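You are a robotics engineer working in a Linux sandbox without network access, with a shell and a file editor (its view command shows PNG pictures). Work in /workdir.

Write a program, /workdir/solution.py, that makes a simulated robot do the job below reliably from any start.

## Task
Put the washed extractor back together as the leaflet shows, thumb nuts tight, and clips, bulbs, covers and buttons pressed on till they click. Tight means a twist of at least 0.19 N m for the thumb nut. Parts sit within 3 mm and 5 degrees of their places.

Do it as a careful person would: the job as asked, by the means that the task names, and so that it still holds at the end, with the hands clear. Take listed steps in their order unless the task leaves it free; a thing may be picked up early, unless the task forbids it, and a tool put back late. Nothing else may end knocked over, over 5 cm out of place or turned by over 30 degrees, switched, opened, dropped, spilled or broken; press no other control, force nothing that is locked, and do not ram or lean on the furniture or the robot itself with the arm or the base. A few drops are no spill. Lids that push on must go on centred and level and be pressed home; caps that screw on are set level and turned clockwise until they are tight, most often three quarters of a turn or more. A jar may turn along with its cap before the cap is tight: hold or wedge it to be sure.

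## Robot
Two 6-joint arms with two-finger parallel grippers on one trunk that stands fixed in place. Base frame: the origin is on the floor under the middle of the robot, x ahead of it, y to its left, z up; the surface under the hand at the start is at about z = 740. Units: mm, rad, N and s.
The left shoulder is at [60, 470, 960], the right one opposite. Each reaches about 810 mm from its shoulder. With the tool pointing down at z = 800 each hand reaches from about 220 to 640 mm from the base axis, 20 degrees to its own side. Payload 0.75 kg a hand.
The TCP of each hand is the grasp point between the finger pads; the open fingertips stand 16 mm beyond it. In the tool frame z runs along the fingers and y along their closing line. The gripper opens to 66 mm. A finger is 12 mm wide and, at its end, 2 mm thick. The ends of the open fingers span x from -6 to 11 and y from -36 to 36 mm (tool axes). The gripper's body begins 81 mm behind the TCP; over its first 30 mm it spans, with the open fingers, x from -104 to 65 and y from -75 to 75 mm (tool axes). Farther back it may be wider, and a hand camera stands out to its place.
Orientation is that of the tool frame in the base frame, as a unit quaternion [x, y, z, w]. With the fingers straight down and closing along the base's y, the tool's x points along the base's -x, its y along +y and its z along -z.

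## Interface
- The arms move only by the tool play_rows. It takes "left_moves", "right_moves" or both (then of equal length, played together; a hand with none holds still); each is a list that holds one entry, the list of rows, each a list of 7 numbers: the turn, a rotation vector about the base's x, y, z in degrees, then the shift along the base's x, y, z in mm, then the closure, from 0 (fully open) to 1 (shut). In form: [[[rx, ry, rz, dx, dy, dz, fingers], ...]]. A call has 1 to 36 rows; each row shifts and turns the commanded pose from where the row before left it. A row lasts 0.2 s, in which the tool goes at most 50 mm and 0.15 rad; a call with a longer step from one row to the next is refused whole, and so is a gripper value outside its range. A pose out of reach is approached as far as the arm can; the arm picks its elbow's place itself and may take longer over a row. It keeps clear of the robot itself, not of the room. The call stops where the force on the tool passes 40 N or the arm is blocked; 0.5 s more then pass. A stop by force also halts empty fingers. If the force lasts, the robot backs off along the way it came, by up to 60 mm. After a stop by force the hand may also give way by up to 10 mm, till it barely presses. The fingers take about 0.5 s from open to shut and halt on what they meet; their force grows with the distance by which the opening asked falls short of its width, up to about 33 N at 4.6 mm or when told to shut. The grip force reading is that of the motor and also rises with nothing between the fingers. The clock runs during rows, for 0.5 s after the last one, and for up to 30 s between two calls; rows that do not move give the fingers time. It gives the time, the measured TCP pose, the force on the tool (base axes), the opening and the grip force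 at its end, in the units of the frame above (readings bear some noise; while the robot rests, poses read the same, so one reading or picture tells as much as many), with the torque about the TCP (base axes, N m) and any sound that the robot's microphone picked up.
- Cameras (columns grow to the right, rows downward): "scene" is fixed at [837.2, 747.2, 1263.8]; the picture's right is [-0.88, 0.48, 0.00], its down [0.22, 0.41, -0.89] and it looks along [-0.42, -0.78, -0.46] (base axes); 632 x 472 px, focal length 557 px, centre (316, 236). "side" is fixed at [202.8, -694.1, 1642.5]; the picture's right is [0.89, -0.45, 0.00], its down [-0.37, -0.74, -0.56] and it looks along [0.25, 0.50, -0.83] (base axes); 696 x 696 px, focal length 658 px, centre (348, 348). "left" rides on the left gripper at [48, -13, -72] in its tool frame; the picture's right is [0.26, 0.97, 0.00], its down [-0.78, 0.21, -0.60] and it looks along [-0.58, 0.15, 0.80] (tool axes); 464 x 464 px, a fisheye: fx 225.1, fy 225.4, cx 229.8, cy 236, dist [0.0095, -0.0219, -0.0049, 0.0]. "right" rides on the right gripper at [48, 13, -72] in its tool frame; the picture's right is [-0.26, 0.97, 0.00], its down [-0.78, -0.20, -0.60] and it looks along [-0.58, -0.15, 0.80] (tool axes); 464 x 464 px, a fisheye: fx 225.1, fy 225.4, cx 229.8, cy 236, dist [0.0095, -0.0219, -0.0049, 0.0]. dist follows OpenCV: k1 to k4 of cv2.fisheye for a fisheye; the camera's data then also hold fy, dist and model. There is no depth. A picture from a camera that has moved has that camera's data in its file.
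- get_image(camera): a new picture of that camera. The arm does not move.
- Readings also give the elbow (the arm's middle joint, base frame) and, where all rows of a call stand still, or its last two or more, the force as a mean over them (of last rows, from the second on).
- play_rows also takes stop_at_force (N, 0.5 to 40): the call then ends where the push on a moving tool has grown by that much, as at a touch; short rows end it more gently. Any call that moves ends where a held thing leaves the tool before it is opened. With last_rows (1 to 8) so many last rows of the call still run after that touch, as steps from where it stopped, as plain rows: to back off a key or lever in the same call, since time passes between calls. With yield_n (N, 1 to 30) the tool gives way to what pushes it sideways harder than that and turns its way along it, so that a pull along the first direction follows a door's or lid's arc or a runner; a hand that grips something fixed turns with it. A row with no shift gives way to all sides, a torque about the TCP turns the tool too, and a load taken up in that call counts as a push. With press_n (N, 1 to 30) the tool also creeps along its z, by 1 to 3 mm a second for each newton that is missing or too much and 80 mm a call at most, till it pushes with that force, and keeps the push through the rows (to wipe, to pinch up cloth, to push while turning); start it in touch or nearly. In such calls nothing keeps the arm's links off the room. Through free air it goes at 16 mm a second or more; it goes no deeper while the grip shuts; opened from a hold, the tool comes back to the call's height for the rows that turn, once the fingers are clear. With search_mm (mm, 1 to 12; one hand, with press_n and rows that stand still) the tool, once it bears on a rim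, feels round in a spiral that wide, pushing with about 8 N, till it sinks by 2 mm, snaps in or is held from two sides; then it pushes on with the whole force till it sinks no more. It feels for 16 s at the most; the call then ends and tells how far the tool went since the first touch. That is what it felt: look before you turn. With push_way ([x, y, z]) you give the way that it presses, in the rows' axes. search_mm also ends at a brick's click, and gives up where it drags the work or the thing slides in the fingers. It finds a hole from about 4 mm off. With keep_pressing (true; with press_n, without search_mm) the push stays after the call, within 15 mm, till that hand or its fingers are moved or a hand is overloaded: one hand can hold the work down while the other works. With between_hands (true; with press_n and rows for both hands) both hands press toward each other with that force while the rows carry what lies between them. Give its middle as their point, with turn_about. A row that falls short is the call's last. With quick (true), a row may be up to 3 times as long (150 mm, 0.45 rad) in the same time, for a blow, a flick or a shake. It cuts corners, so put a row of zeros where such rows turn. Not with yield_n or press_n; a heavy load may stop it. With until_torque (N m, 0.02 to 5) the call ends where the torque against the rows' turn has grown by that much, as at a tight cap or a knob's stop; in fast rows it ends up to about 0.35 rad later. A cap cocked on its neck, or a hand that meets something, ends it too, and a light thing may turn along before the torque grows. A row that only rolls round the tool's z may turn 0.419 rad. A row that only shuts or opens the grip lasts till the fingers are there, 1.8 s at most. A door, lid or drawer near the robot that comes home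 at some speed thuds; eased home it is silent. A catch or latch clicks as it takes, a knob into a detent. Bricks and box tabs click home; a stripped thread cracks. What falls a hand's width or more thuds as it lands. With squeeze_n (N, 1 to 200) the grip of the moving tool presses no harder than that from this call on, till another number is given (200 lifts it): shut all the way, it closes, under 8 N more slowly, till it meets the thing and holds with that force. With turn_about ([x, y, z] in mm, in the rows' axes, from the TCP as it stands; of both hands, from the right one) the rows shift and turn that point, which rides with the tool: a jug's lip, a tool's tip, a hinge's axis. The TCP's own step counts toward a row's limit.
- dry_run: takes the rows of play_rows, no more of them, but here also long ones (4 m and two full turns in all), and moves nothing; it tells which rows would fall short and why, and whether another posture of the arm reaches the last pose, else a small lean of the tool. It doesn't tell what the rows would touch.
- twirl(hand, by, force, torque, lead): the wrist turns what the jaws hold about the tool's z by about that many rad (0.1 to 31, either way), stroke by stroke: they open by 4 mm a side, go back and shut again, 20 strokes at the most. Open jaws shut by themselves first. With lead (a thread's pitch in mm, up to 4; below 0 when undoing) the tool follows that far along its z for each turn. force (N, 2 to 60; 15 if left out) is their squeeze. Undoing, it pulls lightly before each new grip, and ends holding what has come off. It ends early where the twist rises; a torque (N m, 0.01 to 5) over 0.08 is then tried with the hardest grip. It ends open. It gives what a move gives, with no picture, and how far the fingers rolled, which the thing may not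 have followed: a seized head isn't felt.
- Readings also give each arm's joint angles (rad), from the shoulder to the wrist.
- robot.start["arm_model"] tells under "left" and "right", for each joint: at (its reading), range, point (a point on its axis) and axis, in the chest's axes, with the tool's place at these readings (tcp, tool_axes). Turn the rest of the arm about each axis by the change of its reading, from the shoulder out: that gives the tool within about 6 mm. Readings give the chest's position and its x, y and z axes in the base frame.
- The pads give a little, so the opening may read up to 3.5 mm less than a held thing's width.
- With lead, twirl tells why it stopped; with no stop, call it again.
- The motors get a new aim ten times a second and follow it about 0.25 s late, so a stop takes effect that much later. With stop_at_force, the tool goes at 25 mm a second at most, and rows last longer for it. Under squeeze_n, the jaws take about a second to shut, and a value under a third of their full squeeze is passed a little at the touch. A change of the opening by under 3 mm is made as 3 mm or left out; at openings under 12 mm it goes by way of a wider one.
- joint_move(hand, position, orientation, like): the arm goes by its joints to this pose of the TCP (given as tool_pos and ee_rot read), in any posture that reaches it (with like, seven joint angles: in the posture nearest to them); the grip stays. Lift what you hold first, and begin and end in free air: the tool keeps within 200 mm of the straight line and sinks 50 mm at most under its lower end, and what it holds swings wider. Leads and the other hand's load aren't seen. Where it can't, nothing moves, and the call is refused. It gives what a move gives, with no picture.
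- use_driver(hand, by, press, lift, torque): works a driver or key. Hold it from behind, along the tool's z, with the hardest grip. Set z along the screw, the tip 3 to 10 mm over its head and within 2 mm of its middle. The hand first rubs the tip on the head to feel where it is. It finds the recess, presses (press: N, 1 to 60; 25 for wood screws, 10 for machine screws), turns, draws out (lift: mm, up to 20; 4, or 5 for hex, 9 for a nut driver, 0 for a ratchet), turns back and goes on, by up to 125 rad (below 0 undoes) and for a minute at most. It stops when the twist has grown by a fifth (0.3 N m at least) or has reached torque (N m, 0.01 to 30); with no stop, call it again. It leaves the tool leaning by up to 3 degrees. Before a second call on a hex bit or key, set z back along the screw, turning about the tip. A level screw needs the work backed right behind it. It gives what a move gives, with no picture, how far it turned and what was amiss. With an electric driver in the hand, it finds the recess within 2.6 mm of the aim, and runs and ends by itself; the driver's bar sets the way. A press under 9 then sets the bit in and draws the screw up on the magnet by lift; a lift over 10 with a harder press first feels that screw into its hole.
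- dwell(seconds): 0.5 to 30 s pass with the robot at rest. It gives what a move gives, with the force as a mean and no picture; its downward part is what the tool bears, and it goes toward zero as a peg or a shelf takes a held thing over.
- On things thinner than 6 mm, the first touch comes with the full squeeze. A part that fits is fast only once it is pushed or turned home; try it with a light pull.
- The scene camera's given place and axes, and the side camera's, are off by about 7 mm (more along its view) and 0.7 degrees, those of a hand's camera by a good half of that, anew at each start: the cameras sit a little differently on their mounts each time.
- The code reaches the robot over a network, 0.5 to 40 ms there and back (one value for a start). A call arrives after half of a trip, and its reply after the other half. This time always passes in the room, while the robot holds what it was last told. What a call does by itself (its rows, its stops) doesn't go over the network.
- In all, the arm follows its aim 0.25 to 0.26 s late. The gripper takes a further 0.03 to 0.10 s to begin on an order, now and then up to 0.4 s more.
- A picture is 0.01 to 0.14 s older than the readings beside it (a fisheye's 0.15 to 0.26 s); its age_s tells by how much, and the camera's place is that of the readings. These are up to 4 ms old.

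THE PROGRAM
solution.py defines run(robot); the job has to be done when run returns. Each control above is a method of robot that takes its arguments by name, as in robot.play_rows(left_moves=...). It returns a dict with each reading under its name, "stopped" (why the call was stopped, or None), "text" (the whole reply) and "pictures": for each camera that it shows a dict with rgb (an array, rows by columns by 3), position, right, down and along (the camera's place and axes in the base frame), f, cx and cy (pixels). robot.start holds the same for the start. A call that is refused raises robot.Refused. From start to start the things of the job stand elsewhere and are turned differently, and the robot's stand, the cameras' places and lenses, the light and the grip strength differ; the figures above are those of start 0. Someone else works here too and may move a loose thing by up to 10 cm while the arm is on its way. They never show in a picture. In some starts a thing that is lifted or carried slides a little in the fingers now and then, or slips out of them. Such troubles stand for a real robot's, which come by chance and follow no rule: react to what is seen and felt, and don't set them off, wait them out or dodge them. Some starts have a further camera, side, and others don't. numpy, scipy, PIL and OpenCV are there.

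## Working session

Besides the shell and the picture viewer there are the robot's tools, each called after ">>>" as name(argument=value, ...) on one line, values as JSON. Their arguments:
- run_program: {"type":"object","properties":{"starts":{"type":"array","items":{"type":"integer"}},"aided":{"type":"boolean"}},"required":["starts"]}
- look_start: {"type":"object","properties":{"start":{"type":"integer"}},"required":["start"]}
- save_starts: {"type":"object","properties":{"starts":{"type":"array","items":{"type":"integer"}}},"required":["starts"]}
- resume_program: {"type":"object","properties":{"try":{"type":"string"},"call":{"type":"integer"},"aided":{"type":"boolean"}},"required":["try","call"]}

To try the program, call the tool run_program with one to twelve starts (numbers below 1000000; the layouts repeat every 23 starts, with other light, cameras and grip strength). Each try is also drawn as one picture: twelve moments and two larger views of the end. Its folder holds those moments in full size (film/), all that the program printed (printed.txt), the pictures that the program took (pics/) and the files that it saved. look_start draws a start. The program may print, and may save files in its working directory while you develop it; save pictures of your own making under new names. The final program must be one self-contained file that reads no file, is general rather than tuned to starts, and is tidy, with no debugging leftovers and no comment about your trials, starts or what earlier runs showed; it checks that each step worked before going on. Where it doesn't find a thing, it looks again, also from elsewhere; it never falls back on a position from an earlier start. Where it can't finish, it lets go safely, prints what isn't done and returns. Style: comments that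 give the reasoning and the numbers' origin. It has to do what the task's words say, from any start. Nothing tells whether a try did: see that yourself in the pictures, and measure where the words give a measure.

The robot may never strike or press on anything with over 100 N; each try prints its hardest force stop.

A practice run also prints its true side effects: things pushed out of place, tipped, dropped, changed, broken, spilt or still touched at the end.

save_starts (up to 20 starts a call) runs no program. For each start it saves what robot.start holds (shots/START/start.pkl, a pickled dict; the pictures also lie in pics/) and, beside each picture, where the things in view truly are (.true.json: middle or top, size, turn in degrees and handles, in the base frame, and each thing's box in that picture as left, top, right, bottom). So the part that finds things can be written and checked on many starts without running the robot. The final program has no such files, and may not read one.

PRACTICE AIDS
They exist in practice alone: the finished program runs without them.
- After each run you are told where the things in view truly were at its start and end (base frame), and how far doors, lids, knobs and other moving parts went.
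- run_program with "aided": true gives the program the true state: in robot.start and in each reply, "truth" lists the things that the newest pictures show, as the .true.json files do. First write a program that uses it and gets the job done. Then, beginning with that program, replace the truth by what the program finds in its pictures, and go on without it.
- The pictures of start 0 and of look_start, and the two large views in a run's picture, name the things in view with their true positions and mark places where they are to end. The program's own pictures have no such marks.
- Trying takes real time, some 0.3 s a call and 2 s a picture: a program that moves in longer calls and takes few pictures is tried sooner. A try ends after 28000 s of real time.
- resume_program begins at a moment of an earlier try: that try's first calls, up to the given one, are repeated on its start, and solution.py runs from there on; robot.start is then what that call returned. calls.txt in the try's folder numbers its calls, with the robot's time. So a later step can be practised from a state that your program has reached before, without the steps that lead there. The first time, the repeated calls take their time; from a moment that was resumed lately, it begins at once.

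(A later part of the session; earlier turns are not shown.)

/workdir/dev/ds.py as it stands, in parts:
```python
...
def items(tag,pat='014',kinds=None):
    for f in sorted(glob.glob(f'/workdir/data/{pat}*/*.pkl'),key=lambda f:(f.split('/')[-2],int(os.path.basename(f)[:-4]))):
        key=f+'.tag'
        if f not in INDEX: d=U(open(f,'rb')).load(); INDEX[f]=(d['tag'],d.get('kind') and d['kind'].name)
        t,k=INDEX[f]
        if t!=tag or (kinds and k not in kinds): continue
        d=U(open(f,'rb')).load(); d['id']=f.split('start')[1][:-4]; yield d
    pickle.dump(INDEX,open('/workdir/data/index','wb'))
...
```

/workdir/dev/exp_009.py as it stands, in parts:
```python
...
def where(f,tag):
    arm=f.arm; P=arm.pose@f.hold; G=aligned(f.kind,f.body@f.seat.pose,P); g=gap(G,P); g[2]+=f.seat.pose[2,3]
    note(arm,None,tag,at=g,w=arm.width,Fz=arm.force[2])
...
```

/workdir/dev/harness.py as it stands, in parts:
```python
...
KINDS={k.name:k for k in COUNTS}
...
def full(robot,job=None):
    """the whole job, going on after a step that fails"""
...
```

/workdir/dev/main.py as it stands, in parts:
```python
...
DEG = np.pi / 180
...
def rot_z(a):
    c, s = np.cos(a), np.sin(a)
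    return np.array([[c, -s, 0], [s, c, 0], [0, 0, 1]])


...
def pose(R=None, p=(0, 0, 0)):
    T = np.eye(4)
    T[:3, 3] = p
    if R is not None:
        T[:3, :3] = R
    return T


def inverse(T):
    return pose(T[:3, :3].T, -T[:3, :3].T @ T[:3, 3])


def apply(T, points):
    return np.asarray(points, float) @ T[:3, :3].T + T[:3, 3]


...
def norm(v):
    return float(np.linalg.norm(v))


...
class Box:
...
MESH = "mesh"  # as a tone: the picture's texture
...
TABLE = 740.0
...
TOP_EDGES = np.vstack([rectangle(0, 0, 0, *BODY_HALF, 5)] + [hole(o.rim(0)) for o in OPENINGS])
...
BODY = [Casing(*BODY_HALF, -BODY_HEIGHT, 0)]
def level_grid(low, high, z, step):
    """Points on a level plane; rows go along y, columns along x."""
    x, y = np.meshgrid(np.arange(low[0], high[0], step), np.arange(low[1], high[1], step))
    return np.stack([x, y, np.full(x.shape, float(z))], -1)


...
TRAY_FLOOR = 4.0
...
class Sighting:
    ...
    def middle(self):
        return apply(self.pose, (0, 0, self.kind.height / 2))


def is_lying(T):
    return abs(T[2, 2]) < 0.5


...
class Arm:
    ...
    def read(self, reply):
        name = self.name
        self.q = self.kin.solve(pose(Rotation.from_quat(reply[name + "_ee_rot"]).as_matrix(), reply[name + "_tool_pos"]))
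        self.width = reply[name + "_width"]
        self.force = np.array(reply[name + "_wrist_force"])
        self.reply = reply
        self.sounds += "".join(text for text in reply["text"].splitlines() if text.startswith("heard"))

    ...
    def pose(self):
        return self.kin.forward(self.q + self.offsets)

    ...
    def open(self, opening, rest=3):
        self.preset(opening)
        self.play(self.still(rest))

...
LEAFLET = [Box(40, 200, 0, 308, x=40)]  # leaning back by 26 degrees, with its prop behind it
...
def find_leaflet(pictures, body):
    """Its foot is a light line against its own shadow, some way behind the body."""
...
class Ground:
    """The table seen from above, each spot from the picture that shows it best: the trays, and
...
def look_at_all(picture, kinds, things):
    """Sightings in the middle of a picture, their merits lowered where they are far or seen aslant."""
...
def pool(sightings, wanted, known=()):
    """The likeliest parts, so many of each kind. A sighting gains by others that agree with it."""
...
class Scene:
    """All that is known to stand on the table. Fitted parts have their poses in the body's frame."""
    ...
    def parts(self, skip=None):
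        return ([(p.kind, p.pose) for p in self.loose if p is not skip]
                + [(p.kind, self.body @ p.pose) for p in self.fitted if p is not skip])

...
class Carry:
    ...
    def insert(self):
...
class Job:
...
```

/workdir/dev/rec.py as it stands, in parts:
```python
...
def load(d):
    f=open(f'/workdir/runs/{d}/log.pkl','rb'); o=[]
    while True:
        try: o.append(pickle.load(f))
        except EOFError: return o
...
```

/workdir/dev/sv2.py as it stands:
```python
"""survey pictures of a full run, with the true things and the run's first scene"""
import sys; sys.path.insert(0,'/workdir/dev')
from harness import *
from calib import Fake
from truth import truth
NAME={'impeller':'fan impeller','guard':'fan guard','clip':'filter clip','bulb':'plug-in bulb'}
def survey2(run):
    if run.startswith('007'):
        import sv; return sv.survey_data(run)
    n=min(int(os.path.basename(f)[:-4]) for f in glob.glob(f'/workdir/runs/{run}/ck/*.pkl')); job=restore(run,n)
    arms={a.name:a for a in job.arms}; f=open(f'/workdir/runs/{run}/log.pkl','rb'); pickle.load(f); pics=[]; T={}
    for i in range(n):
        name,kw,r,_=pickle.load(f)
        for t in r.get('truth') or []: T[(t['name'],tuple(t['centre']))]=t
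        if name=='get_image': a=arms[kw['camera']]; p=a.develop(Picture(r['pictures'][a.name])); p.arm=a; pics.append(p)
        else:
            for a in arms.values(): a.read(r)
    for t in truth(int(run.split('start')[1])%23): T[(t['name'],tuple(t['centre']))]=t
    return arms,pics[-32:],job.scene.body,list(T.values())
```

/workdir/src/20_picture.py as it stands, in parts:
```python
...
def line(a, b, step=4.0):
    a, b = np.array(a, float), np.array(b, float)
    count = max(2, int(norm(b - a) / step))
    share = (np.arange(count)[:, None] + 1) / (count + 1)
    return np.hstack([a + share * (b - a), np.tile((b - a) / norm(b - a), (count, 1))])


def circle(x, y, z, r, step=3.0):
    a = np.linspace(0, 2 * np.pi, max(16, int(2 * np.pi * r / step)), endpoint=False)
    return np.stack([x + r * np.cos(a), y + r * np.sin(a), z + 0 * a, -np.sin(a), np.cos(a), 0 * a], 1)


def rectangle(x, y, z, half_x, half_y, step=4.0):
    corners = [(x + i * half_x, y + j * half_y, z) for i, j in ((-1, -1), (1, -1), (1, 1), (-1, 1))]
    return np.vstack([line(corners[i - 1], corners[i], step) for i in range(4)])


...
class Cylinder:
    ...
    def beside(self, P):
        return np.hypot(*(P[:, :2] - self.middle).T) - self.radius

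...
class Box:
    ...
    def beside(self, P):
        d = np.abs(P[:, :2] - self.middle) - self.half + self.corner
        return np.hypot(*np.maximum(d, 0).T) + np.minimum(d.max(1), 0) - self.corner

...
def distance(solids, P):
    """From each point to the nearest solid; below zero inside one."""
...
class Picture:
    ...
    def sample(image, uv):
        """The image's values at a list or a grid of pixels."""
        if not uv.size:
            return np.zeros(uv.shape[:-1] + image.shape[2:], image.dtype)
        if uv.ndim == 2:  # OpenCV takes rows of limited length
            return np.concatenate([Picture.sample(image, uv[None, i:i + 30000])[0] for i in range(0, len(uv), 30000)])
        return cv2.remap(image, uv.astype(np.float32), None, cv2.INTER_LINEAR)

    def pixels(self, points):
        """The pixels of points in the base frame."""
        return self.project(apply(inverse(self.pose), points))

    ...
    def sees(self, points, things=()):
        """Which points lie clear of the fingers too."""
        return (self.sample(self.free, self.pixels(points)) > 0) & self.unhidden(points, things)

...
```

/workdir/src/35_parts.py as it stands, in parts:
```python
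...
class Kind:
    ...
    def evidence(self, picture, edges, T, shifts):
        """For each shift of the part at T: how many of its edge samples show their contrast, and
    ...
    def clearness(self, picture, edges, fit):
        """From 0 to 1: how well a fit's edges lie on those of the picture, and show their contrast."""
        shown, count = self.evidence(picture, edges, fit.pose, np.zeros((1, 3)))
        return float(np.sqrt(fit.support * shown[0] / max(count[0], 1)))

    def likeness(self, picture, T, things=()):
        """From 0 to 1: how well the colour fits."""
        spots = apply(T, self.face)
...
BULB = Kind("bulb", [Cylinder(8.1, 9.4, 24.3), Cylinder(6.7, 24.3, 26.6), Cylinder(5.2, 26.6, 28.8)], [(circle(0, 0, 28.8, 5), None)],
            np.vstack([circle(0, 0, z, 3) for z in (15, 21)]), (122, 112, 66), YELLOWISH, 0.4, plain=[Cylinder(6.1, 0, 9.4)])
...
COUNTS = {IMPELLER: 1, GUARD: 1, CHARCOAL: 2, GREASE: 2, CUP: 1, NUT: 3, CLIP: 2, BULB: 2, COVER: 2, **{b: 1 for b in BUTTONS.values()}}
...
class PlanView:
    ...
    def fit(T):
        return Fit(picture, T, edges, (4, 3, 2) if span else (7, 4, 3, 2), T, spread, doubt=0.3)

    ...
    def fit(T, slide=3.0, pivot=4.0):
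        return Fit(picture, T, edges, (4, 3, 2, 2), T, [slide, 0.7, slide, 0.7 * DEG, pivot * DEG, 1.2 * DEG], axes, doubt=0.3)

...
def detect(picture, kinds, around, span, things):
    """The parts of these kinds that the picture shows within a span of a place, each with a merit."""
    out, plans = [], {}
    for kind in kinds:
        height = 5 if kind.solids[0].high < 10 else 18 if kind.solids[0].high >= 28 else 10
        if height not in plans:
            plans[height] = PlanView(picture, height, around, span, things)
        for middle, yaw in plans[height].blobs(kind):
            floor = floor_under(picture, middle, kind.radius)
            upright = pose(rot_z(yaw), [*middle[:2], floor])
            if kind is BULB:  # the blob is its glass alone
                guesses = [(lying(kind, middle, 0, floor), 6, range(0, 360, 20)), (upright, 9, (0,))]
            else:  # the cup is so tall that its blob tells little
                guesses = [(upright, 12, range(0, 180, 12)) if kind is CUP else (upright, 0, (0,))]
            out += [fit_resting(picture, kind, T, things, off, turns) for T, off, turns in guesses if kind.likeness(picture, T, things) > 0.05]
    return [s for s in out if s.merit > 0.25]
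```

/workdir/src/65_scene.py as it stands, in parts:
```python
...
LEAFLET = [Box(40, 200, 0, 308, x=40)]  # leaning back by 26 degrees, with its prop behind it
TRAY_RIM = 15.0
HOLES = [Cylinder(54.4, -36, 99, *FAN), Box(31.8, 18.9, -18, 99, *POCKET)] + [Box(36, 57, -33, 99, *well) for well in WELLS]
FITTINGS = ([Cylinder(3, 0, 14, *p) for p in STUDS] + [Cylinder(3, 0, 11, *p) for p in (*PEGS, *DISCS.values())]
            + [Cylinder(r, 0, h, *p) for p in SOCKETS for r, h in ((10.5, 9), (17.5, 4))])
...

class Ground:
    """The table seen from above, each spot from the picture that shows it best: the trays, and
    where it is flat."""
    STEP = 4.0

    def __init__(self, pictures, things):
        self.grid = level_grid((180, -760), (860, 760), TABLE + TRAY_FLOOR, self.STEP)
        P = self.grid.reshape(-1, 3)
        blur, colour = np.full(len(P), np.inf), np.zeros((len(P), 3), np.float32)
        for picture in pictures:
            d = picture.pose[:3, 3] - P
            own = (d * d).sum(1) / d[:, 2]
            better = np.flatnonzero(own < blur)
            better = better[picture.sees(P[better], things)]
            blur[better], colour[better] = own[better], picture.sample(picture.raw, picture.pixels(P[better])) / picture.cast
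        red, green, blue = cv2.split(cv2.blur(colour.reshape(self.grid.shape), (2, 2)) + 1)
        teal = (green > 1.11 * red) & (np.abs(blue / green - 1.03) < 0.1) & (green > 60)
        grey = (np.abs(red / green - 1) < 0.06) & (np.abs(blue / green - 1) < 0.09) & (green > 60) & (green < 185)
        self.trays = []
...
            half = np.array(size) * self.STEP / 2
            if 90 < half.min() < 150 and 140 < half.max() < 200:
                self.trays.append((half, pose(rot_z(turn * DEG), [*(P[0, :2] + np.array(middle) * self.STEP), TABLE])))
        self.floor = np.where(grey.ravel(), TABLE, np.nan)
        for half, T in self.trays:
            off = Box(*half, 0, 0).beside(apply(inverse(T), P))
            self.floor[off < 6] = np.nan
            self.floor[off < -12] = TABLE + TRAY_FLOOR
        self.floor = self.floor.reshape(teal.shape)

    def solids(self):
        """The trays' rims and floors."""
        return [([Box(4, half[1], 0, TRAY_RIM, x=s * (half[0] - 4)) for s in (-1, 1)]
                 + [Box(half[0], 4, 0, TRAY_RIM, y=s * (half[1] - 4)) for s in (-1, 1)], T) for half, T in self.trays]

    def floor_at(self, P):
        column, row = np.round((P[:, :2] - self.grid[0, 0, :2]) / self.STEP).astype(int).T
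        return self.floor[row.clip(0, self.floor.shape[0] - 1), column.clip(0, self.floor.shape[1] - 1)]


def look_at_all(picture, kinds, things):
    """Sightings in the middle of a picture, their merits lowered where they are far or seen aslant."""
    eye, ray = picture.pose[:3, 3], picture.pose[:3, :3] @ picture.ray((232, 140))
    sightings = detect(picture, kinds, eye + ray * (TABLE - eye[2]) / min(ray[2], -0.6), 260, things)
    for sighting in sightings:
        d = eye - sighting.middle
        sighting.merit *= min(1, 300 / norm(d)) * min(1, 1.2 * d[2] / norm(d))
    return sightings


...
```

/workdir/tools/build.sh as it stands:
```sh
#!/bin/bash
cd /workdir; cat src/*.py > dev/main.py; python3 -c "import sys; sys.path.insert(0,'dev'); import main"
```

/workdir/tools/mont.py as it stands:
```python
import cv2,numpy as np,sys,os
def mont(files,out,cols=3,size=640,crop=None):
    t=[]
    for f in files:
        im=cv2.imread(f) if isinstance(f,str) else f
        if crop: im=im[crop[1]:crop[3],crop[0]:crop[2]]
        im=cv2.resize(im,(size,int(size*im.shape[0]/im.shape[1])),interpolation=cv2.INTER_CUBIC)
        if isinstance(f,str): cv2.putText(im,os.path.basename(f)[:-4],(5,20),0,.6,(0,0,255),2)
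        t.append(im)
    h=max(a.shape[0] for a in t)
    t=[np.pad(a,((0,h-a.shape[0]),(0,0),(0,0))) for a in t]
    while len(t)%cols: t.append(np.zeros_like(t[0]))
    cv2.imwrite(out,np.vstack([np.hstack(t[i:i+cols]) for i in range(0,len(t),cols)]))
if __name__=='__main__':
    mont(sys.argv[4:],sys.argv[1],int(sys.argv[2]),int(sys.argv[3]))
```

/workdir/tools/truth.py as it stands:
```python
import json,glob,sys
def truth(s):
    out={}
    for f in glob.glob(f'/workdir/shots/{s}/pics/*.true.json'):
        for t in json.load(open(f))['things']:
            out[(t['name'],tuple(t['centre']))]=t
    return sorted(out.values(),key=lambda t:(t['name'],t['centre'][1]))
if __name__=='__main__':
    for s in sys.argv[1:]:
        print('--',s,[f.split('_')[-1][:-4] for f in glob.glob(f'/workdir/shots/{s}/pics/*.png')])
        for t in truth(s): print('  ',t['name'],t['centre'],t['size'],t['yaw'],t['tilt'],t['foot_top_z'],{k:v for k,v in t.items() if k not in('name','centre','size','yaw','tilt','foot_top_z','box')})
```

```bash
cd /workdir; cat > /tmp/an.py <<'E'
import sys; sys.path.insert(0,'/workdir/dev')
from sv2 import *
D={}
for f in sorted(glob.glob('/tmp/S_*.pkl')):
    S,T=pickle.load(open(f,'rb')); L=[]
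    for k,P,ft in S:
        s=Sighting(KINDS[k],P,0); s.f=ft
        s.true=any(t['name']==NAME.get(k,k) and norm(s.middle[:2]-t['centre'][:2])<12 for t in T) and (k!='bulb' or is_lying(P)); L.append(s)
    D[f.split('start')[1][:-4]]=(L,T)
def test(fn,verbose=False,**kw):
    wrong=0; marg=[]; out=[]
    for run,(L,T) in D.items():
        for s in L: s.merit=fn(s.kind,**s.f)
        S=[s for s in L if s.merit>.25]; F=pool(S,COUNTS)
        listed=lambda k:sum(t['name']==NAME.get(k.name,k.name) for t in T)>=COUNTS[k]
        bad=[s for s in F if not s.true and listed(s.kind)]
        wrong+=len(bad)+19-len(F)
        more=pool(S,{k:9 for k in COUNTS}); ex=[s for s in more if s not in F and not s.true]
        m=min([(min(f.merit for f in F if f.kind is s.kind)-s.merit,s.kind.name) for s in ex]+[(9,'')]); marg.append(m[0])
        if bad or len(F)<19 or m[0]<.15: out.append((run,19-len(F),[(s.kind.name,round(s.merit,2),s.middle.round().tolist()) for s in bad],round(m[0],2),m[1]))
    print('wrong',wrong,np.sort(marg)[:8].round(2).tolist())
    if verbose:
        for o in out: print('  ',o)
geo=lambda view,dist,up:min(1,1.3*view)*min(1,300/dist)*min(1,1.2*up)
if __name__=='__main__':
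    test(lambda k,sup,ev,like,view,dist,up,**_:sup*like*geo(view,dist,up),1)
    test(lambda k,sup,ev,like,view,dist,up,**_:sup*ev*like*geo(view,dist,up),1)
    test(lambda k,sup,ev,like,view,dist,up,**_:sup*ev*like**.5*geo(view,dist,up),1)
    import collections
    for k in COUNTS:
        best=[]
        for run,(L,T) in D.items():
            for t in {tuple(t['centre']):t for t in T if t['name']==NAME.get(k.name,k.name)}.values():
                c=[s for s in L if s.kind is k and s.true and norm(s.middle[:2]-t['centre'][:2])<12]
                if c: s=max(c,key=lambda s:s.f['sup']*s.f['ev']*s.f['like']*geo(s.f['view'],s.f['dist'],s.f['up'])); best.append([s.f['sup'],s.f['ev'],s.f['like'],geo(s.f['view'],s.f['dist'],s.f['up']),len(c)])
        if best: print(k.name,len(best),np.median(best,0).round(2).tolist(),np.min(best,0).round(2).tolist())
E
python3 /tmp/an.py
```

```text
wrong 6 [0.07, 0.08, 0.09, 0.1, 0.15, 0.15, 0.16, 0.2]
   ('11', 0, [], np.float64(0.1), 'bulb')
   ('6', 1, [('bulb', np.float64(0.73), [614.0, -69.0, 754.0])], np.float64(0.21), 'bulb')
   ('7', 0, [], np.float64(0.15), 'bulb')
   ('8', 1, [], 0.08, 'charcoal filter')
   ('9', 0, [('grease filter', 0.68, [632.0, -522.0, 755.0])], np.float64(0.09), 'charcoal filter')
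   ('13', 0, [('charcoal filter', np.float64(0.61), [632.0, -207.0, 754.0]), ('grease filter', 0.58, [633.0, -323.0, 755.0])], np.float64(0.49), 'bulb')
   ('21', 0, [], np.float64(0.07), 'bulb')
wrong 35 [0.07, 0.16, 0.23, 0.27, 0.3, 0.33, 0.33, 0.38]
   ('0', 1, [], 9, '')
   ('1', 3, [], 9, '')
   ('11', 3, [], np.float64(0.16), 'bulb')
   ('2', 2, [], 9, '')
   ('3', 1, [], 9, '')
   ('5', 1, [], 9, '')
   ('6', 2, [('bulb', np.float64(0.7), [614.0, -69.0, 754.0])], 9, '')
   ('7', 0, [('charcoal filter', np.float64(0.52), [536.0, 203.0, 754.0])], np.float64(0.23), 'bulb')
   ('8', 2, [], 9, '')
   ('9', 1, [('grease filter', np.float64(0.57), [632.0, -522.0, 755.0])], 9, '')
   ('12', 2, [], np.float64(0.3), 'bulb')
   ('13', 1, [('charcoal filter', np.float64(0.45), [632.0, -207.0, 754.0])], 9, '')
   ('15', 1, [], np.float64(0.27), 'bulb')
   ('16', 1, [], 9, '')
   ('18', 2, [], np.float64(0.38), 'bulb')
   ('19', 3, [], 9, '')
   ('20', 1, [], 9, '')
   ('21', 0, [], np.float64(0.07), 'bulb')
   ('22', 2, [], np.float64(0.33), 'bulb')
   ('31', 2, [], 9, '')
wrong 29 [0.13, 0.15, 0.23, 0.24, 0.26, 0.29, 0.3, 0.33]
   ('0', 1, [], 9, '')
   ('1', 3, [], 9, '')
   ('11', 2, [], np.float64(0.15), 'bulb')
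   ('2', 2, [], 9, '')
   ('3', 1, [], 9, '')
   ('5', 1, [], 9, '')
   ('6', 1, [('bulb', np.float64(0.7), [614.0, -69.0, 754.0])], np.float64(0.29), 'bulb')
   ('7', 0, [('charcoal filter', np.float64(0.53), [536.0, 203.0, 754.0])], np.float64(0.23), 'bulb')
   ('8', 1, [], np.float64(0.56), 'yellow button')
   ('9', 1, [('grease filter', np.float64(0.57), [632.0, -522.0, 755.0])], 9, '')
   ('12', 1, [], np.float64(0.3), 'bulb')
   ('13', 1, [('charcoal filter', np.float64(0.46), [632.0, -207.0, 754.0])], 9, '')
   ('15', 1, [], np.float64(0.26), 'bulb')
   ('16', 1, [], 9, '')
   ('18', 2, [], np.float64(0.38), 'bulb')
   ('19', 3, [], 9, '')
   ('21', 0, [], np.float64(0.13), 'bulb')
   ('22', 2, [], np.float64(0.24), 'bulb')
   ('31', 1, [], 9, '')
impeller 24 [0.95, 1.0, 1.0, 1.0, 4.0] [0.9, 0.99, 0.99, 0.96, 2.0]
guard 24 [0.92, 0.83, 0.9, 1.0, 2.5] [0.79, 0.76, 0.73, 0.63, 2.0]
charcoal filter 48 [0.62, 0.74, 0.98, 1.0, 6.0] [0.44, 0.53, 0.85, 0.72, 2.0]
grease filter 48 [0.66, 0.76, 0.98, 1.0, 4.0] [0.44, 0.56, 0.94, 0.75, 1.0]
grease cup 24 [0.91, 0.95, 0.91, 1.0, 4.0] [0.78, 0.85, 0.72, 0.61, 1.0]
thumb nut 72 [0.99, 1.0, 0.99, 1.0, 5.0] [0.88, 0.96, 0.86, 0.93, 2.0]
clip 48 [1.0, 1.0, 0.99, 1.0, 6.0] [0.85, 0.83, 0.9, 0.86, 2.0]
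bulb 48 [0.89, 0.96, 0.99, 1.0, 5.0] [0.63, 0.81, 0.82, 0.63, 1.0]
lamp cover 24 [0.99, 1.0, 0.99, 1.0, 4.0] [0.88, 0.95, 0.96, 0.99, 2.0]
```

```bash
cd /workdir; cat > /tmp/an2.py <<'E'
from an import *
test(lambda k,sup,ev,like,view,dist,up,**_:float(min(1,sup*(1.3 if 'filter' in k.name else 1))*min(1,ev/(.7 if 'filter' in k.name else .9))*like*geo(view,dist,up)),1)
for run,name,at in (('6','bulb',(757,367)),('6','bulb',(614,-69)),('8','grease cup',(519,465)),('9','grease filter',(632,-522)),('13','charcoal filter',(632,-207))):
    L,T=D[run]; print(run,[(t['centre'],t['yaw']) for t in T if t['name']==NAME.get(name,name)][:3])
    for s in L:
        if s.kind.name==name and norm(s.middle[:2]-at)<30 and s.f['sup']>.45: print('   ',s.middle.round(),is_lying(s.pose),{k:round(float(v),2) for k,v in s.f.items()})
E
cd /tmp; python3 an2.py
```

```text
wrong 5 [0.08, 0.15, 0.17, 0.24, 0.28, 0.3, 0.31, 0.36]
   ('11', 0, [], 0.15, 'bulb')
   ('6', 1, [('bulb', 0.73, [614.0, -69.0, 754.0])], 0.28, 'bulb')
   ('8', 1, [], 9, '')
   ('9', 0, [('grease filter', 0.88, [632.0, -522.0, 755.0])], 0.24, 'charcoal filter')
   ('13', 0, [('charcoal filter', 0.8, [632.0, -207.0, 754.0])], 9, '')
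   ('21', 0, [], 0.08, 'bulb')
6 [([757.0, 367.0, 748.0], -56.0), ([618.0, -75.0, 748.0], -48.0)]
    [763. 369. 748.] True {'sup': 0.91, 'ev': 0.91, 'like': 0.97, 'view': 1.0, 'dist': 369.01, 'up': 0.62, 'n': 87.0, 'dz': -0.13, 'pic': 10.0}
    [764. 369. 748.] True {'sup': 0.82, 'ev': 0.96, 'like': 0.99, 'view': 1.0, 'dist': 358.81, 'up': 0.63, 'n': 93.0, 'dz': -0.17, 'pic': 11.0}
    [744. 373. 754.] False {'sup': 0.55, 'ev': 0.73, 'like': 0.99, 'view': 1.0, 'dist': 338.84, 'up': 0.64, 'n': 92.0, 'dz': 0.1, 'pic': 11.0}
    [762. 371. 748.] True {'sup': 0.88, 'ev': 0.97, 'like': 1.0, 'view': 1.0, 'dist': 392.07, 'up': 0.57, 'n': 84.0, 'dz': -0.14, 'pic': 12.0}
    [749. 377. 754.] False {'sup': 0.48, 'ev': 0.89, 'like': 0.98, 'view': 1.0, 'dist': 376.87, 'up': 0.57, 'n': 92.0, 'dz': -0.16, 'pic': 12.0}
6 [([757.0, 367.0, 748.0], -56.0), ([618.0, -75.0, 748.0], -48.0)]
    [620. -76. 748.] True {'sup': 0.97, 'ev': 0.89, 'like': 0.24, 'view': 0.38, 'dist': 388.77, 'up': 0.66, 'n': 30.0, 'dz': -0.08, 'pic': 3.0}
    [611. -71. 754.] False {'sup': 0.89, 'ev': 0.84, 'like': 0.0, 'view': 0.39, 'dist': 377.38, 'up': 0.66, 'n': 45.0, 'dz': -0.16, 'pic': 3.0}
    [626. -75. 748.] True {'sup': 0.88, 'ev': 1.0, 'like': 0.98, 'view': 0.78, 'dist': 338.07, 'up': 0.74, 'n': 66.0, 'dz': -0.26, 'pic': 4.0}
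    [614. -69. 754.] False {'sup': 0.91, 'ev': 0.96, 'like': 0.99, 'view': 0.75, 'dist': 324.52, 'up': 0.75, 'n': 63.0, 'dz': -0.01, 'pic': 4.0}
    [623. -78. 748.] True {'sup': 0.55, 'ev': 0.84, 'like': 0.96, 'view': 0.98, 'dist': 416.89, 'up': 0.68, 'n': 88.0, 'dz': 0.04, 'pic': 6.0}
    [614. -64. 754.] False {'sup': 0.66, 'ev': 0.96, 'like': 0.97, 'view': 0.83, 'dist': 400.65, 'up': 0.7, 'n': 71.0, 'dz': -0.14, 'pic': 6.0}
    [631. -83. 748.] True {'sup': 0.69, 'ev': 0.89, 'like': 1.0, 'view': 0.91, 'dist': 421.12, 'up': 0.47, 'n': 72.0, 'dz': -0.28, 'pic': 7.0}
    [624. -70. 754.] False {'sup': 0.47, 'ev': 0.57, 'like': 0.99, 'view': 0.84, 'dist': 404.67, 'up': 0.47, 'n': 68.0, 'dz': -0.32, 'pic': 7.0}
    [625. -75. 748.] True {'sup': 1.0, 'ev': 1.0, 'like': 0.98, 'view': 1.0, 'dist': 358.4, 'up': 0.64, 'n': 92.0, 'dz': -0.23, 'pic': 8.0}
    [619. -60. 754.] False {'sup': 0.68, 'ev': 0.84, 'like': 0.99, 'view': 1.0, 'dist': 342.13, 'up': 0.66, 'n': 92.0, 'dz': -0.24, 'pic': 8.0}
    [626. -74. 748.] True {'sup': 0.98, 'ev': 1.0, 'like': 0.99, 'view': 1.0, 'dist': 343.65, 'up': 0.65, 'n': 94.0, 'dz': -0.12, 'pic': 9.0}
    [618. -60. 754.] False {'sup': 0.69, 'ev': 0.85, 'like': 0.99, 'view': 1.0, 'dist': 327.83, 'up': 0.66, 'n': 91.0, 'dz': -0.18, 'pic': 9.0}
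    [625. -77. 748.] True {'sup': 0.99, 'ev': 1.0, 'like': 1.0, 'view': 1.0, 'dist': 428.87, 'up': 0.53, 'n': 91.0, 'dz': -0.1, 'pic': 10.0}
    [617. -57. 754.] False {'sup': 0.58, 'ev': 0.82, 'like': 1.0, 'view': 1.0, 'dist': 407.48, 'up': 0.54, 'n': 90.0, 'dz': -0.25, 'pic': 10.0}
    [620. -69. 748.] True {'sup': 0.79, 'ev': 0.92, 'like': 0.81, 'view': 0.43, 'dist': 376.22, 'up': 0.74, 'n': 28.0, 'dz': 0.01, 'pic': 19.0}
    [625. -75. 748.] True {'sup': 0.8, 'ev': 0.89, 'like': 0.98, 'view': 0.62, 'dist': 261.97, 'up': 0.72, 'n': 55.0, 'dz': -0.12, 'pic': 20.0}
    [626. -76. 748.] True {'sup': 0.83, 'ev': 0.97, 'like': 0.93, 'view': 1.0, 'dist': 255.11, 'up': 0.84, 'n': 90.0, 'dz': -0.29, 'pic': 22.0}
    [617. -75. 754.] False {'sup': 0.59, 'ev': 0.89, 'like': 0.91, 'view': 1.0, 'dist': 244.44, 'up': 0.85, 'n': 83.0, 'dz': -0.0, 'pic': 22.0}
    [622. -75. 748.] True {'sup': 0.9, 'ev': 0.9, 'like': 0.92, 'view': 1.0, 'dist': 310.8, 'up': 0.73, 'n': 82.0, 'dz': -0.26, 'pic': 23.0}
    [610. -84. 754.] False {'sup': 0.61, 'ev': 0.77, 'like': 0.96, 'view': 0.98, 'dist': 297.0, 'up': 0.74, 'n': 90.0, 'dz': 0.06, 'pic': 23.0}
8 [([519.0, 465.0, 756.0], -159.0)]
    [523. 465. 756.] False {'sup': 0.78, 'ev': 0.95, 'like': 0.72, 'view': 0.52, 'dist': 217.85, 'up': 0.95, 'n': 40.0, 'dz': 0.41, 'pic': 11.0}
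9 [([620.0, 135.0, 755.0], -90.0), ([620.0, -525.0, 755.0], -90.0)]
    [ 633. -524.  755.] False {'sup': 0.6, 'ev': 0.73, 'like': 1.0, 'view': 1.0, 'dist': 356.44, 'up': 0.64, 'n': 210.0, 'dz': 0.01, 'pic': 13.0}
    [ 631. -523.  754.] False {'sup': 0.61, 'ev': 0.76, 'like': 1.0, 'view': 1.0, 'dist': 275.53, 'up': 0.75, 'n': 180.0, 'dz': -0.7, 'pic': 24.0}
    [ 632. -522.  755.] False {'sup': 0.68, 'ev': 0.85, 'like': 1.0, 'view': 1.0, 'dist': 238.14, 'up': 0.85, 'n': 210.0, 'dz': -0.17, 'pic': 25.0}
13 [([620.0, 450.0, 755.0], -90.0), ([620.0, -210.0, 755.0], -90.0)]
    [ 625. -209.  755.] False {'sup': 0.61, 'ev': 0.63, 'like': 0.94, 'view': 1.0, 'dist': 367.65, 'up': 0.63, 'n': 206.0, 'dz': -0.03, 'pic': 17.0}
    [ 625. -207.  756.] False {'sup': 0.55, 'ev': 0.65, 'like': 0.94, 'view': 1.0, 'dist': 387.87, 'up': 0.55, 'n': 174.0, 'dz': 0.27, 'pic': 19.0}
    [ 624. -207.  756.] False {'sup': 0.56, 'ev': 0.62, 'like': 0.94, 'view': 1.0, 'dist': 387.45, 'up': 0.48, 'n': 174.0, 'dz': 0.16, 'pic': 20.0}
    [ 627. -209.  755.] False {'sup': 0.46, 'ev': 0.55, 'like': 0.94, 'view': 0.81, 'dist': 379.28, 'up': 0.7, 'n': 136.0, 'dz': -0.19, 'pic': 21.0}
    [ 632. -208.  755.] False {'sup': 0.49, 'ev': 0.6, 'like': 0.9, 'view': 0.69, 'dist': 290.48, 'up': 0.77, 'n': 106.0, 'dz': -0.37, 'pic': 24.0}
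    [ 625. -209.  755.] False {'sup': 0.59, 'ev': 0.65, 'like': 0.99, 'view': 1.0, 'dist': 274.64, 'up': 0.79, 'n': 206.0, 'dz': -0.6, 'pic': 25.0}
    [ 625. -208.  755.] False {'sup': 0.55, 'ev': 0.56, 'like': 0.95, 'view': 0.52, 'dist': 353.08, 'up': 0.67, 'n': 92.0, 'dz': -0.31, 'pic': 26.0}
    [ 632. -207.  754.] False {'sup': 0.65, 'ev': 0.73, 'like': 0.97, 'view': 0.8, 'dist': 249.85, 'up': 0.82, 'n': 131.0, 'dz': -1.01, 'pic': 29.0}
```

```bash
cd /workdir; python3 - <<'E'
p='/workdir/src/35_parts.py'; s=open(p).read()
s=s.replace('''        """From 0 to 1: how well a fit's edges lie on those of the picture, and show their contrast."""
        shown, count = self.evidence(picture, edges, fit.pose, np.zeros((1, 3)))
        return float(np.sqrt(fit.support * shown[0] / max(count[0], 1)))
''','''        """From 0 to 1: how well a fit's edges lie on those of the picture, and show their
        contrast. A mesh frays a third of them."""
        shown, count = self.evidence(picture, edges, fit.pose, np.zeros((1, 3)))
        frayed = any(tone is MESH for _, tone in self.marks)
        return float(min(1, fit.support * min(1, shown[0] / max(0.85 * count[0], 1)) * (1.45 if frayed else 1)))
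''')
s=s.replace('''    return [s for s in out if s.merit > 0.25]''','''    for sighting in out:  # on its side, seen from its end, a bulb looks much as if it stood
        sighting.merit *= 0.65 if sighting.kind is BULB and not is_lying(sighting.pose) else 1
    return [s for s in out if s.merit > 0.25]''')
open(p,'w').write(s)
E
tools/build.sh; cat > /tmp/maps.py <<'E'
import sys; sys.path.insert(0,'/workdir/dev')
from sv2 import *
from mont import mont
for run in sys.argv[1:]:
    arms,pics,body,T=survey2(run); leaf=find_leaflet(pics,body); things=[(BODY,body),(LEAFLET,leaf)]
    F=pool([s for p in pics for s in look_at_all(p,COUNTS,things)],COUNTS); g=Ground(pics,things)
    n=int(run.split('start')[1])%23
    for s in [s for s in COUNTS if sum(f.kind is s for f in F)<COUNTS[s]]:
        for t in T:
            if t['name']==NAME.get(s.name,s.name) and not any(norm(f.middle[:2]-t['centre'][:2])<20 for f in F): print('added',n,t['name']); F.append(Sighting(s,pose(rot_z(t['yaw']*DEG),[*t['centre'][:2],t['centre'][2]-s.height/2]),1))
    job=Job.__new__(Job); job.arms=list(arms.values()); job.scene=Scene(body,leaf,g); job.scene.loose=F
    for a in job.arms: a.robot=None; a.reply=None
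    os.makedirs('/workdir/data/scenes',exist_ok=True); P(open(f'/workdir/data/scenes/{n}.pkl','wb')).dump(job)
    G=level_grid((180,-760),(860,760),745,1.); best=np.full(G.shape[:2],1e9); im=np.zeros(G.shape,np.uint8)
    for p in pics:
        uv=p.pixels(G); d=G-p.pose[:3,3]; c=np.linalg.norm(d,axis=2)**2/-d[...,2]; c[p.sample(p.free,uv)==0]=1e9; m=c<best; best[m]=c[m]; im[m]=p.sample(p.raw,uv)[m]
    im=im[...,::-1].copy()
    def dots(P,col):
        for u in ((P[:,:2]-[180,-760])).round().astype(int): cv2.circle(im,tuple(u),1,col,-1)
    for s in F: dots(apply(s.pose,s.kind.rims[:,:3]),(0,0,255))
    dots(apply(leaf,line((0,-200,0),(0,200,0),2)[:,:3]),(255,0,255)); dots(apply(body,TOP_EDGES[:,:3]),(0,255,0))
    for h,Q in g.trays: dots(apply(Q,rectangle(0,0,0,*h)[:,:3]),(0,255,255))
    im=im[::-1].copy(); cv2.putText(im,str(n),(10,60),0,2,(0,0,255),4); cv2.imwrite(f'/workdir/data/scenes/{n}.png',im)
    print(n,len(F),[(s.kind.name,round(float(s.merit),2)) for s in F if s.merit<.6],sum(is_lying(s.pose) for s in F),end='; ')
E
(python3 /tmp/maps.py 007_start{0..11} > /tmp/a.txt 2>&1 &  python3 /tmp/maps.py 014_start{12..22} > /tmp/b.txt 2>&1; wait); cat /tmp/a.txt /tmp/b.txt | tail -20; python3 - <<'E'
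import cv2,numpy as np
I=[cv2.resize(cv2.imread(f'/workdir/data/scenes/{n}.png')[80:-80],None,fx=.45,fy=.45,interpolation=cv2.INTER_AREA) for n in (4,6,9,12,13,14,15,19,22,8)]
for i,n in zip(I,(4,6,9,12,13,14,15,19,22,8)): cv2.putText(i,str(n),(5,25),0,.9,(0,0,255),2)
cv2.imwrite('/workdir/v/m1.png',np.vstack([np.hstack(I[:5]),np.hstack(I[5:])]))
E
```

```text
0 19 [] 2; 1 19 [('grease filter', 0.58), ('grease cup', 0.48)] 2; 2 19 [] 2; 3 19 [] 2; 4 19 [] 2; 5 19 [('grease filter', 0.54)] 2; added 6 lamp cover
6 19 [('bulb', 0.53)] 2; 7 19 [] 2; added 8 grease cup
8 19 [] 2; 9 19 [('grease filter', 0.53)] 2; 10 19 [] 2; 11 19 [('grease filter', 0.53), ('guard', 0.45)] 2; 12 19 [('grease filter', 0.48)] 2; 13 19 [('grease filter', 0.6)] 2; 14 19 [('guard', 0.56)] 2; 15 19 [('charcoal filter', 0.43)] 2; 16 19 [] 2; 17 19 [] 2; 18 19 [] 2; 19 19 [('guard', 0.56), ('grease filter', 0.49)] 2; 20 19 [] 2; 21 19 [] 2; 22 19 [('charcoal filter', 0.45)] 2; 
```

View /workdir/v/m1.png

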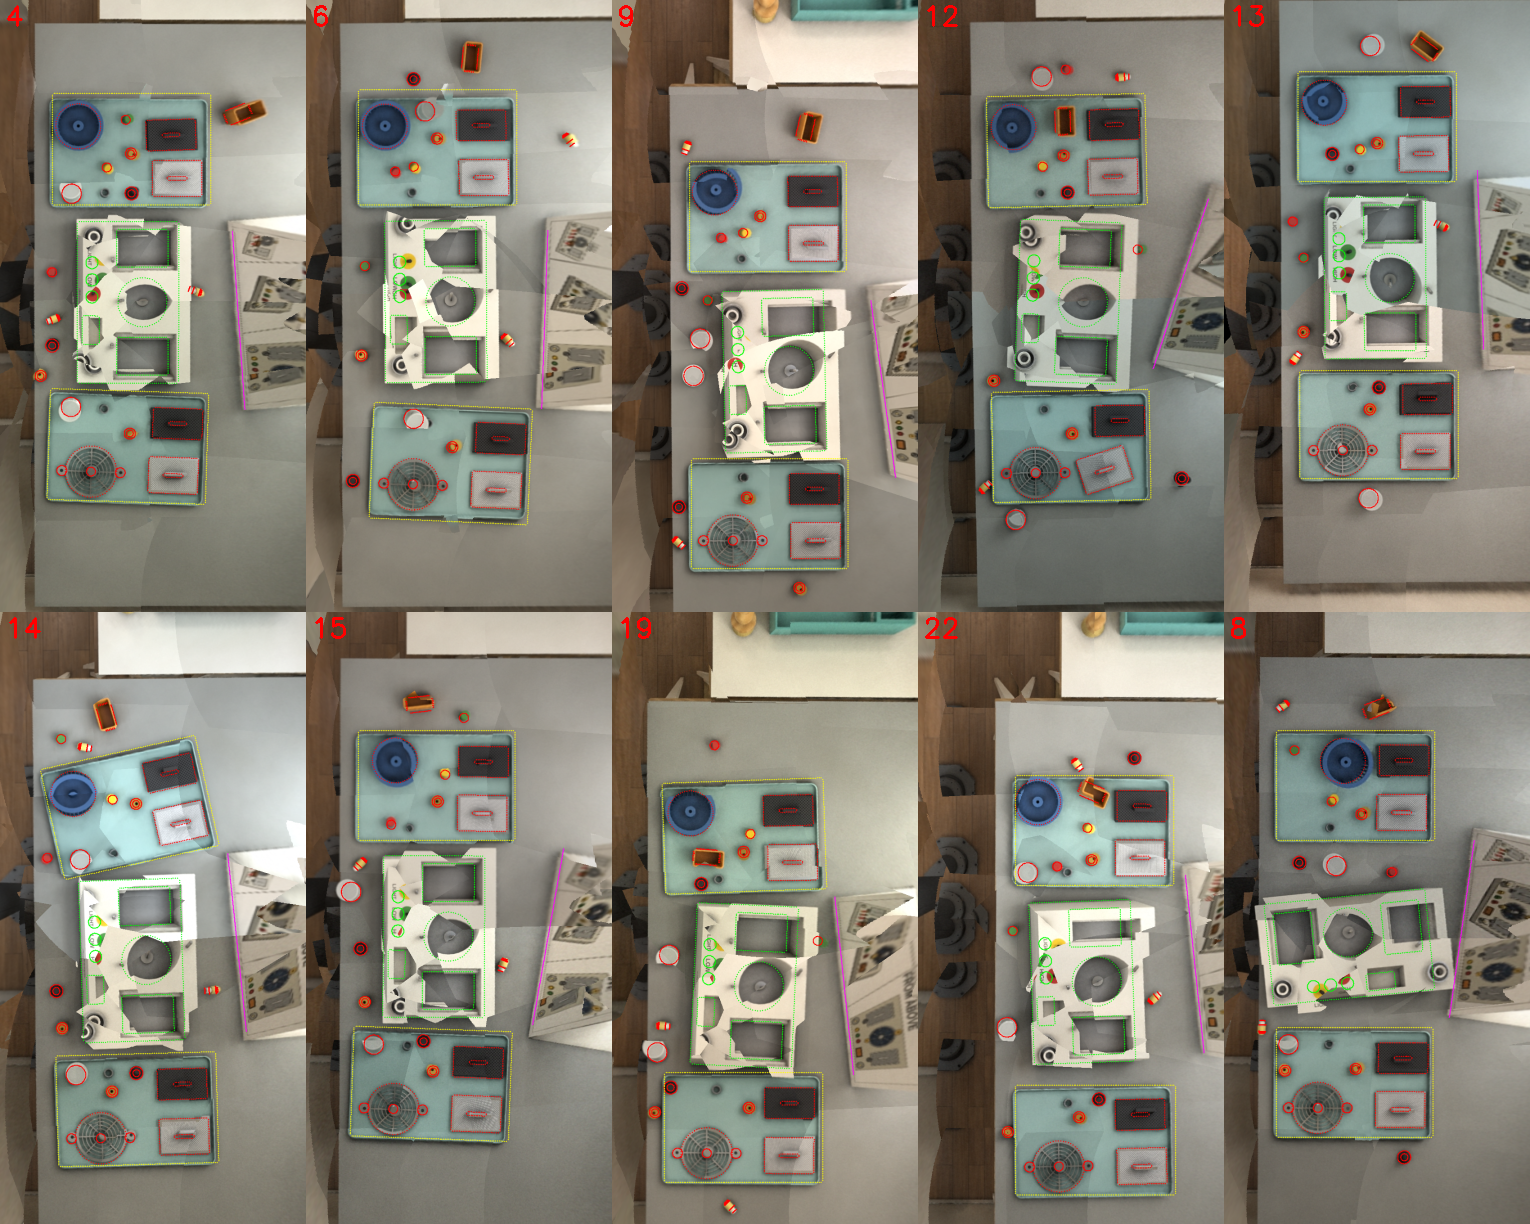

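```bash
cd /workdir; cat > /tmp/st.py <<'E'
import sys; sys.path.insert(0,'/workdir/dev')
from sv2 import *
from mont import mont
out=[]
for run,at in (('007_start4',(412,252)),('007_start4',(416,-222))):
    arms,pics,body,T=survey2(run)
    if at[1]<0: continue
    c=sorted([p for p in pics if p.sees(np.array([[*at,748.]]))[0]],key=lambda p:norm(p.pose[:3,3]-[*at,748]))[:5]
    for p in c:
        u=p.pixels(np.array([*at,748.])).astype(int); im=cv2.resize(np.pad(p.raw,((30,30),(30,30),(0,0)))[u[1]:u[1]+60,u[0]:u[0]+60,::-1],None,fx=5,fy=5,interpolation=cv2.INTER_CUBIC)
        for z in (744,754):
            for v in p.pixels(circle(*at,z,10)[:,:3]): cv2.circle(im,tuple(((v-u+30.5)*5).astype(int)),1,(0,0,255),-1)
        out.append(im)
cv2.imwrite('/workdir/v/m1.png',np.hstack(out))
E
python3 /tmp/st.py
```

```text
(no output)
```

View /workdir/v/m1.png

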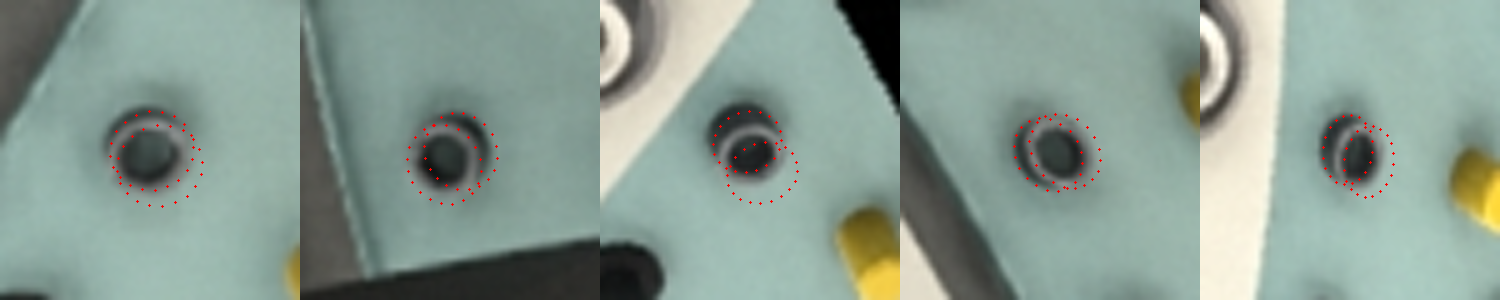

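```bash
cd /workdir; python3 - <<'E'
p='/workdir/src/65_scene.py'; s=open(p).read()
a=s.index('class Ground:'); b=s.index('def look_at_all(')
s=s[:a]+'''class Ground:
    """The table seen from above, each spot from the picture that shows it best: the trays, the
    small stands on them, and where it is flat."""
    STEP = 4.0

    def __init__(self, pictures, things, parts):
        self.grid = level_grid((180, -760), (860, 760), TABLE + TRAY_FLOOR, self.STEP)
        P = self.grid.reshape(-1, 3)
        blur, colour = np.full(len(P), np.inf), np.zeros((len(P), 3), np.float32)
        for picture in pictures:
            d = picture.pose[:3, 3] - P
            own = (d * d).sum(1) / d[:, 2]
            better = np.flatnonzero(own < blur)
            better = better[picture.sees(P[better], things)]
            blur[better], colour[better] = own[better], picture.sample(picture.raw, picture.pixels(P[better])) / picture.cast
        red, green, blue = cv2.split(cv2.blur(colour.reshape(self.grid.shape), (2, 2)) + 1)
        teal = (green > 1.11 * red) & (np.abs(blue / green - 1.03) < 0.1) & (green > 60)
        grey = (np.abs(red / green - 1) < 0.06) & (np.abs(blue / green - 1) < 0.09) & (green > 60) & (green < 185)
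        self.trays = []
        for border in cv2.findContours(cv2.morphologyEx(teal.astype(np.uint8), cv2.MORPH_OPEN, np.ones((2, 2))), cv2.RETR_EXTERNAL, cv2.CHAIN_APPROX_SIMPLE)[0]:
            middle, size, turn = cv2.minAreaRect(border)
            half = np.array(size) * self.STEP / 2
            if 90 < half.min() < 150 and 140 < half.max() < 200:
                self.trays.append((half, pose(rot_z(turn * DEG), [*(P[0, :2] + np.array(middle) * self.STEP), TABLE])))
        floor = np.where(grey.ravel(), TABLE, np.nan)
        for half, T in self.trays:
            off = Box(*half, 0, 0).beside(apply(inverse(T), P))
            floor[off < 6] = np.nan
            floor[off < -12] = TABLE + TRAY_FLOOR
        self.floor = floor.reshape(teal.shape)
        self.stands = self.find_stands(teal, green, parts)

    def find_stands(self, teal, lightness, parts):
        """Dark spots on the trays that are no parts."""
        on_tray = self.floor > TABLE
        spots = on_tray & (lightness > 5) & (lightness < 0.62 * np.median(lightness[teal])) if on_tray.any() else on_tray
        _, _, sizes, middles = cv2.connectedComponentsWithStats(spots.astype(np.uint8))
        found = self.grid[0, 0] + self.STEP * np.c_[middles, np.zeros(len(middles))][1:][sizes[1:, cv2.CC_STAT_AREA] >= 7]
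        return [spot for spot in found if all(distance(p.kind.solids, apply(inverse(p.pose), [spot]))[0] > 15 for p in parts)]

    def rims(self):
        return [([Box(4, half[1], 0, TRAY_RIM, x=s * (half[0] - 4)) for s in (-1, 1)]
                 + [Box(half[0], 4, 0, TRAY_RIM, y=s * (half[1] - 4)) for s in (-1, 1)], T) for half, T in self.trays]

    def floor_at(self, P):
        column, row = np.round((P[:, :2] - self.grid[0, 0, :2]) / self.STEP).astype(int).T
        return self.floor[row.clip(0, self.floor.shape[0] - 1), column.clip(0, self.floor.shape[1] - 1)]


'''+s[b:]
s=s.replace("TRAY_RIM = 15.0\n","TRAY_RIM = 15.0\nSTAND = [Cylinder(12, 0, 9)]\n")
open(p,'w').write(s)
s=open('/tmp/maps.py').read()
s=s.replace("g=Ground(pics,things)","g=Ground(pics,things+[(s.kind.solids,s.pose) for s in F],F)").replace("    im=im[::-1].copy(); cv2.putText","    for c in g.stands: dots(circle(*c,14)[:,:3],(255,0,0))\n    im=im[::-1].copy(); cv2.putText")
s=s.replace("    print(n,len(F),[(s.kind.name,round(float(s.merit),2)) for s in F if s.merit<.6],sum(is_lying(s.pose) for s in F),end='; ')","    print(n,len(F),[h.round().tolist() for h,_ in g.trays],[c[:2].round().tolist() for c in g.stands])")
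s=s.replace("""    F=pool([s for p in pics for s in look_at_all(p,COUNTS,things)],COUNTS);""","""    f=f"/workdir/data/scenes/{int(run.split('start')[1])%23}.pkl"
    F=U(open(f,'rb')).load().scene.loose if os.path.exists(f) else pool([s for p in pics for s in look_at_all(p,COUNTS,things)],COUNTS);""")
open('/workdir/dev/maps.py','w').write(s)
E
tools/build.sh; (python3 dev/maps.py 007_start{0..11} > /tmp/a.txt 2>&1 &  python3 dev/maps.py 014_start{12..22} > /tmp/b.txt 2>&1; wait); cat /tmp/a.txt /tmp/b.txt | tail -24 | sed 's/\.0//g'
```

```text
0 19 [[178, 122], [122, 176]] [[420, -378]]
1 19 [[122, 174], [134, 176]] [[402, -472], [589, -476], [454, -260], [412, 256]]
2 19 [[176, 120], [122, 174]] [[460, -282], [467, 205]]
3 19 [[122, 176], [122, 176]] [[416, -313]]
4 19 [[124, 176], [123, 176]] [[414, -226], [416, 253]]
5 19 [[122, 176], [123, 178]] [[478, -366], [422, 150]]
6 19 [[128, 176], [129, 176]] [[418, 254]]
7 19 [[122, 178], [124, 176]] [[410, -430]]
8 19 [[122, 176], [122, 174]] [[415, -279], [417, 202]]
9 19 [[122, 174], [174, 122]] [[473, -379], [471, 106]]
10 19 [[122, 174], [176, 122]] [[462, -306], [462, 208]]
11 19 [[176, 120], [176, 122]] [[426, -185], [530, -156], [411, 301]]
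12 19 [[176, 123], [175, 122]] [[464, -228], [456, 252]]
13 19 [[122, 176], [176, 120]] [[467, -178], [462, 306]]
14 19 [[176, 125], [178, 123]] [[422, -345], [436, 144]]
15 19 [[122, 174], [122, 176]] [[406, -284]]
16 19 [[123, 175], [120, 174]] [[455, -228], [457, 256]]
17 19 [[176, 122], [122, 174]] [[465, -376], [463, 110]]
18 19 [[179, 121], [122, 174]] [[428, -358], [419, 152]]
19 19 [[179, 123], [122, 176]] [[414, -380], [420, 88]]
20 19 [[122, 176], [175, 123]] [[462, -281], [610, -252], [460, 204]]
21 19 [[176, 120], [175, 123]] [[412, -370]]
22 19 [[122, 176], [122, 178]] [[516, -410], [516, 103]]
```

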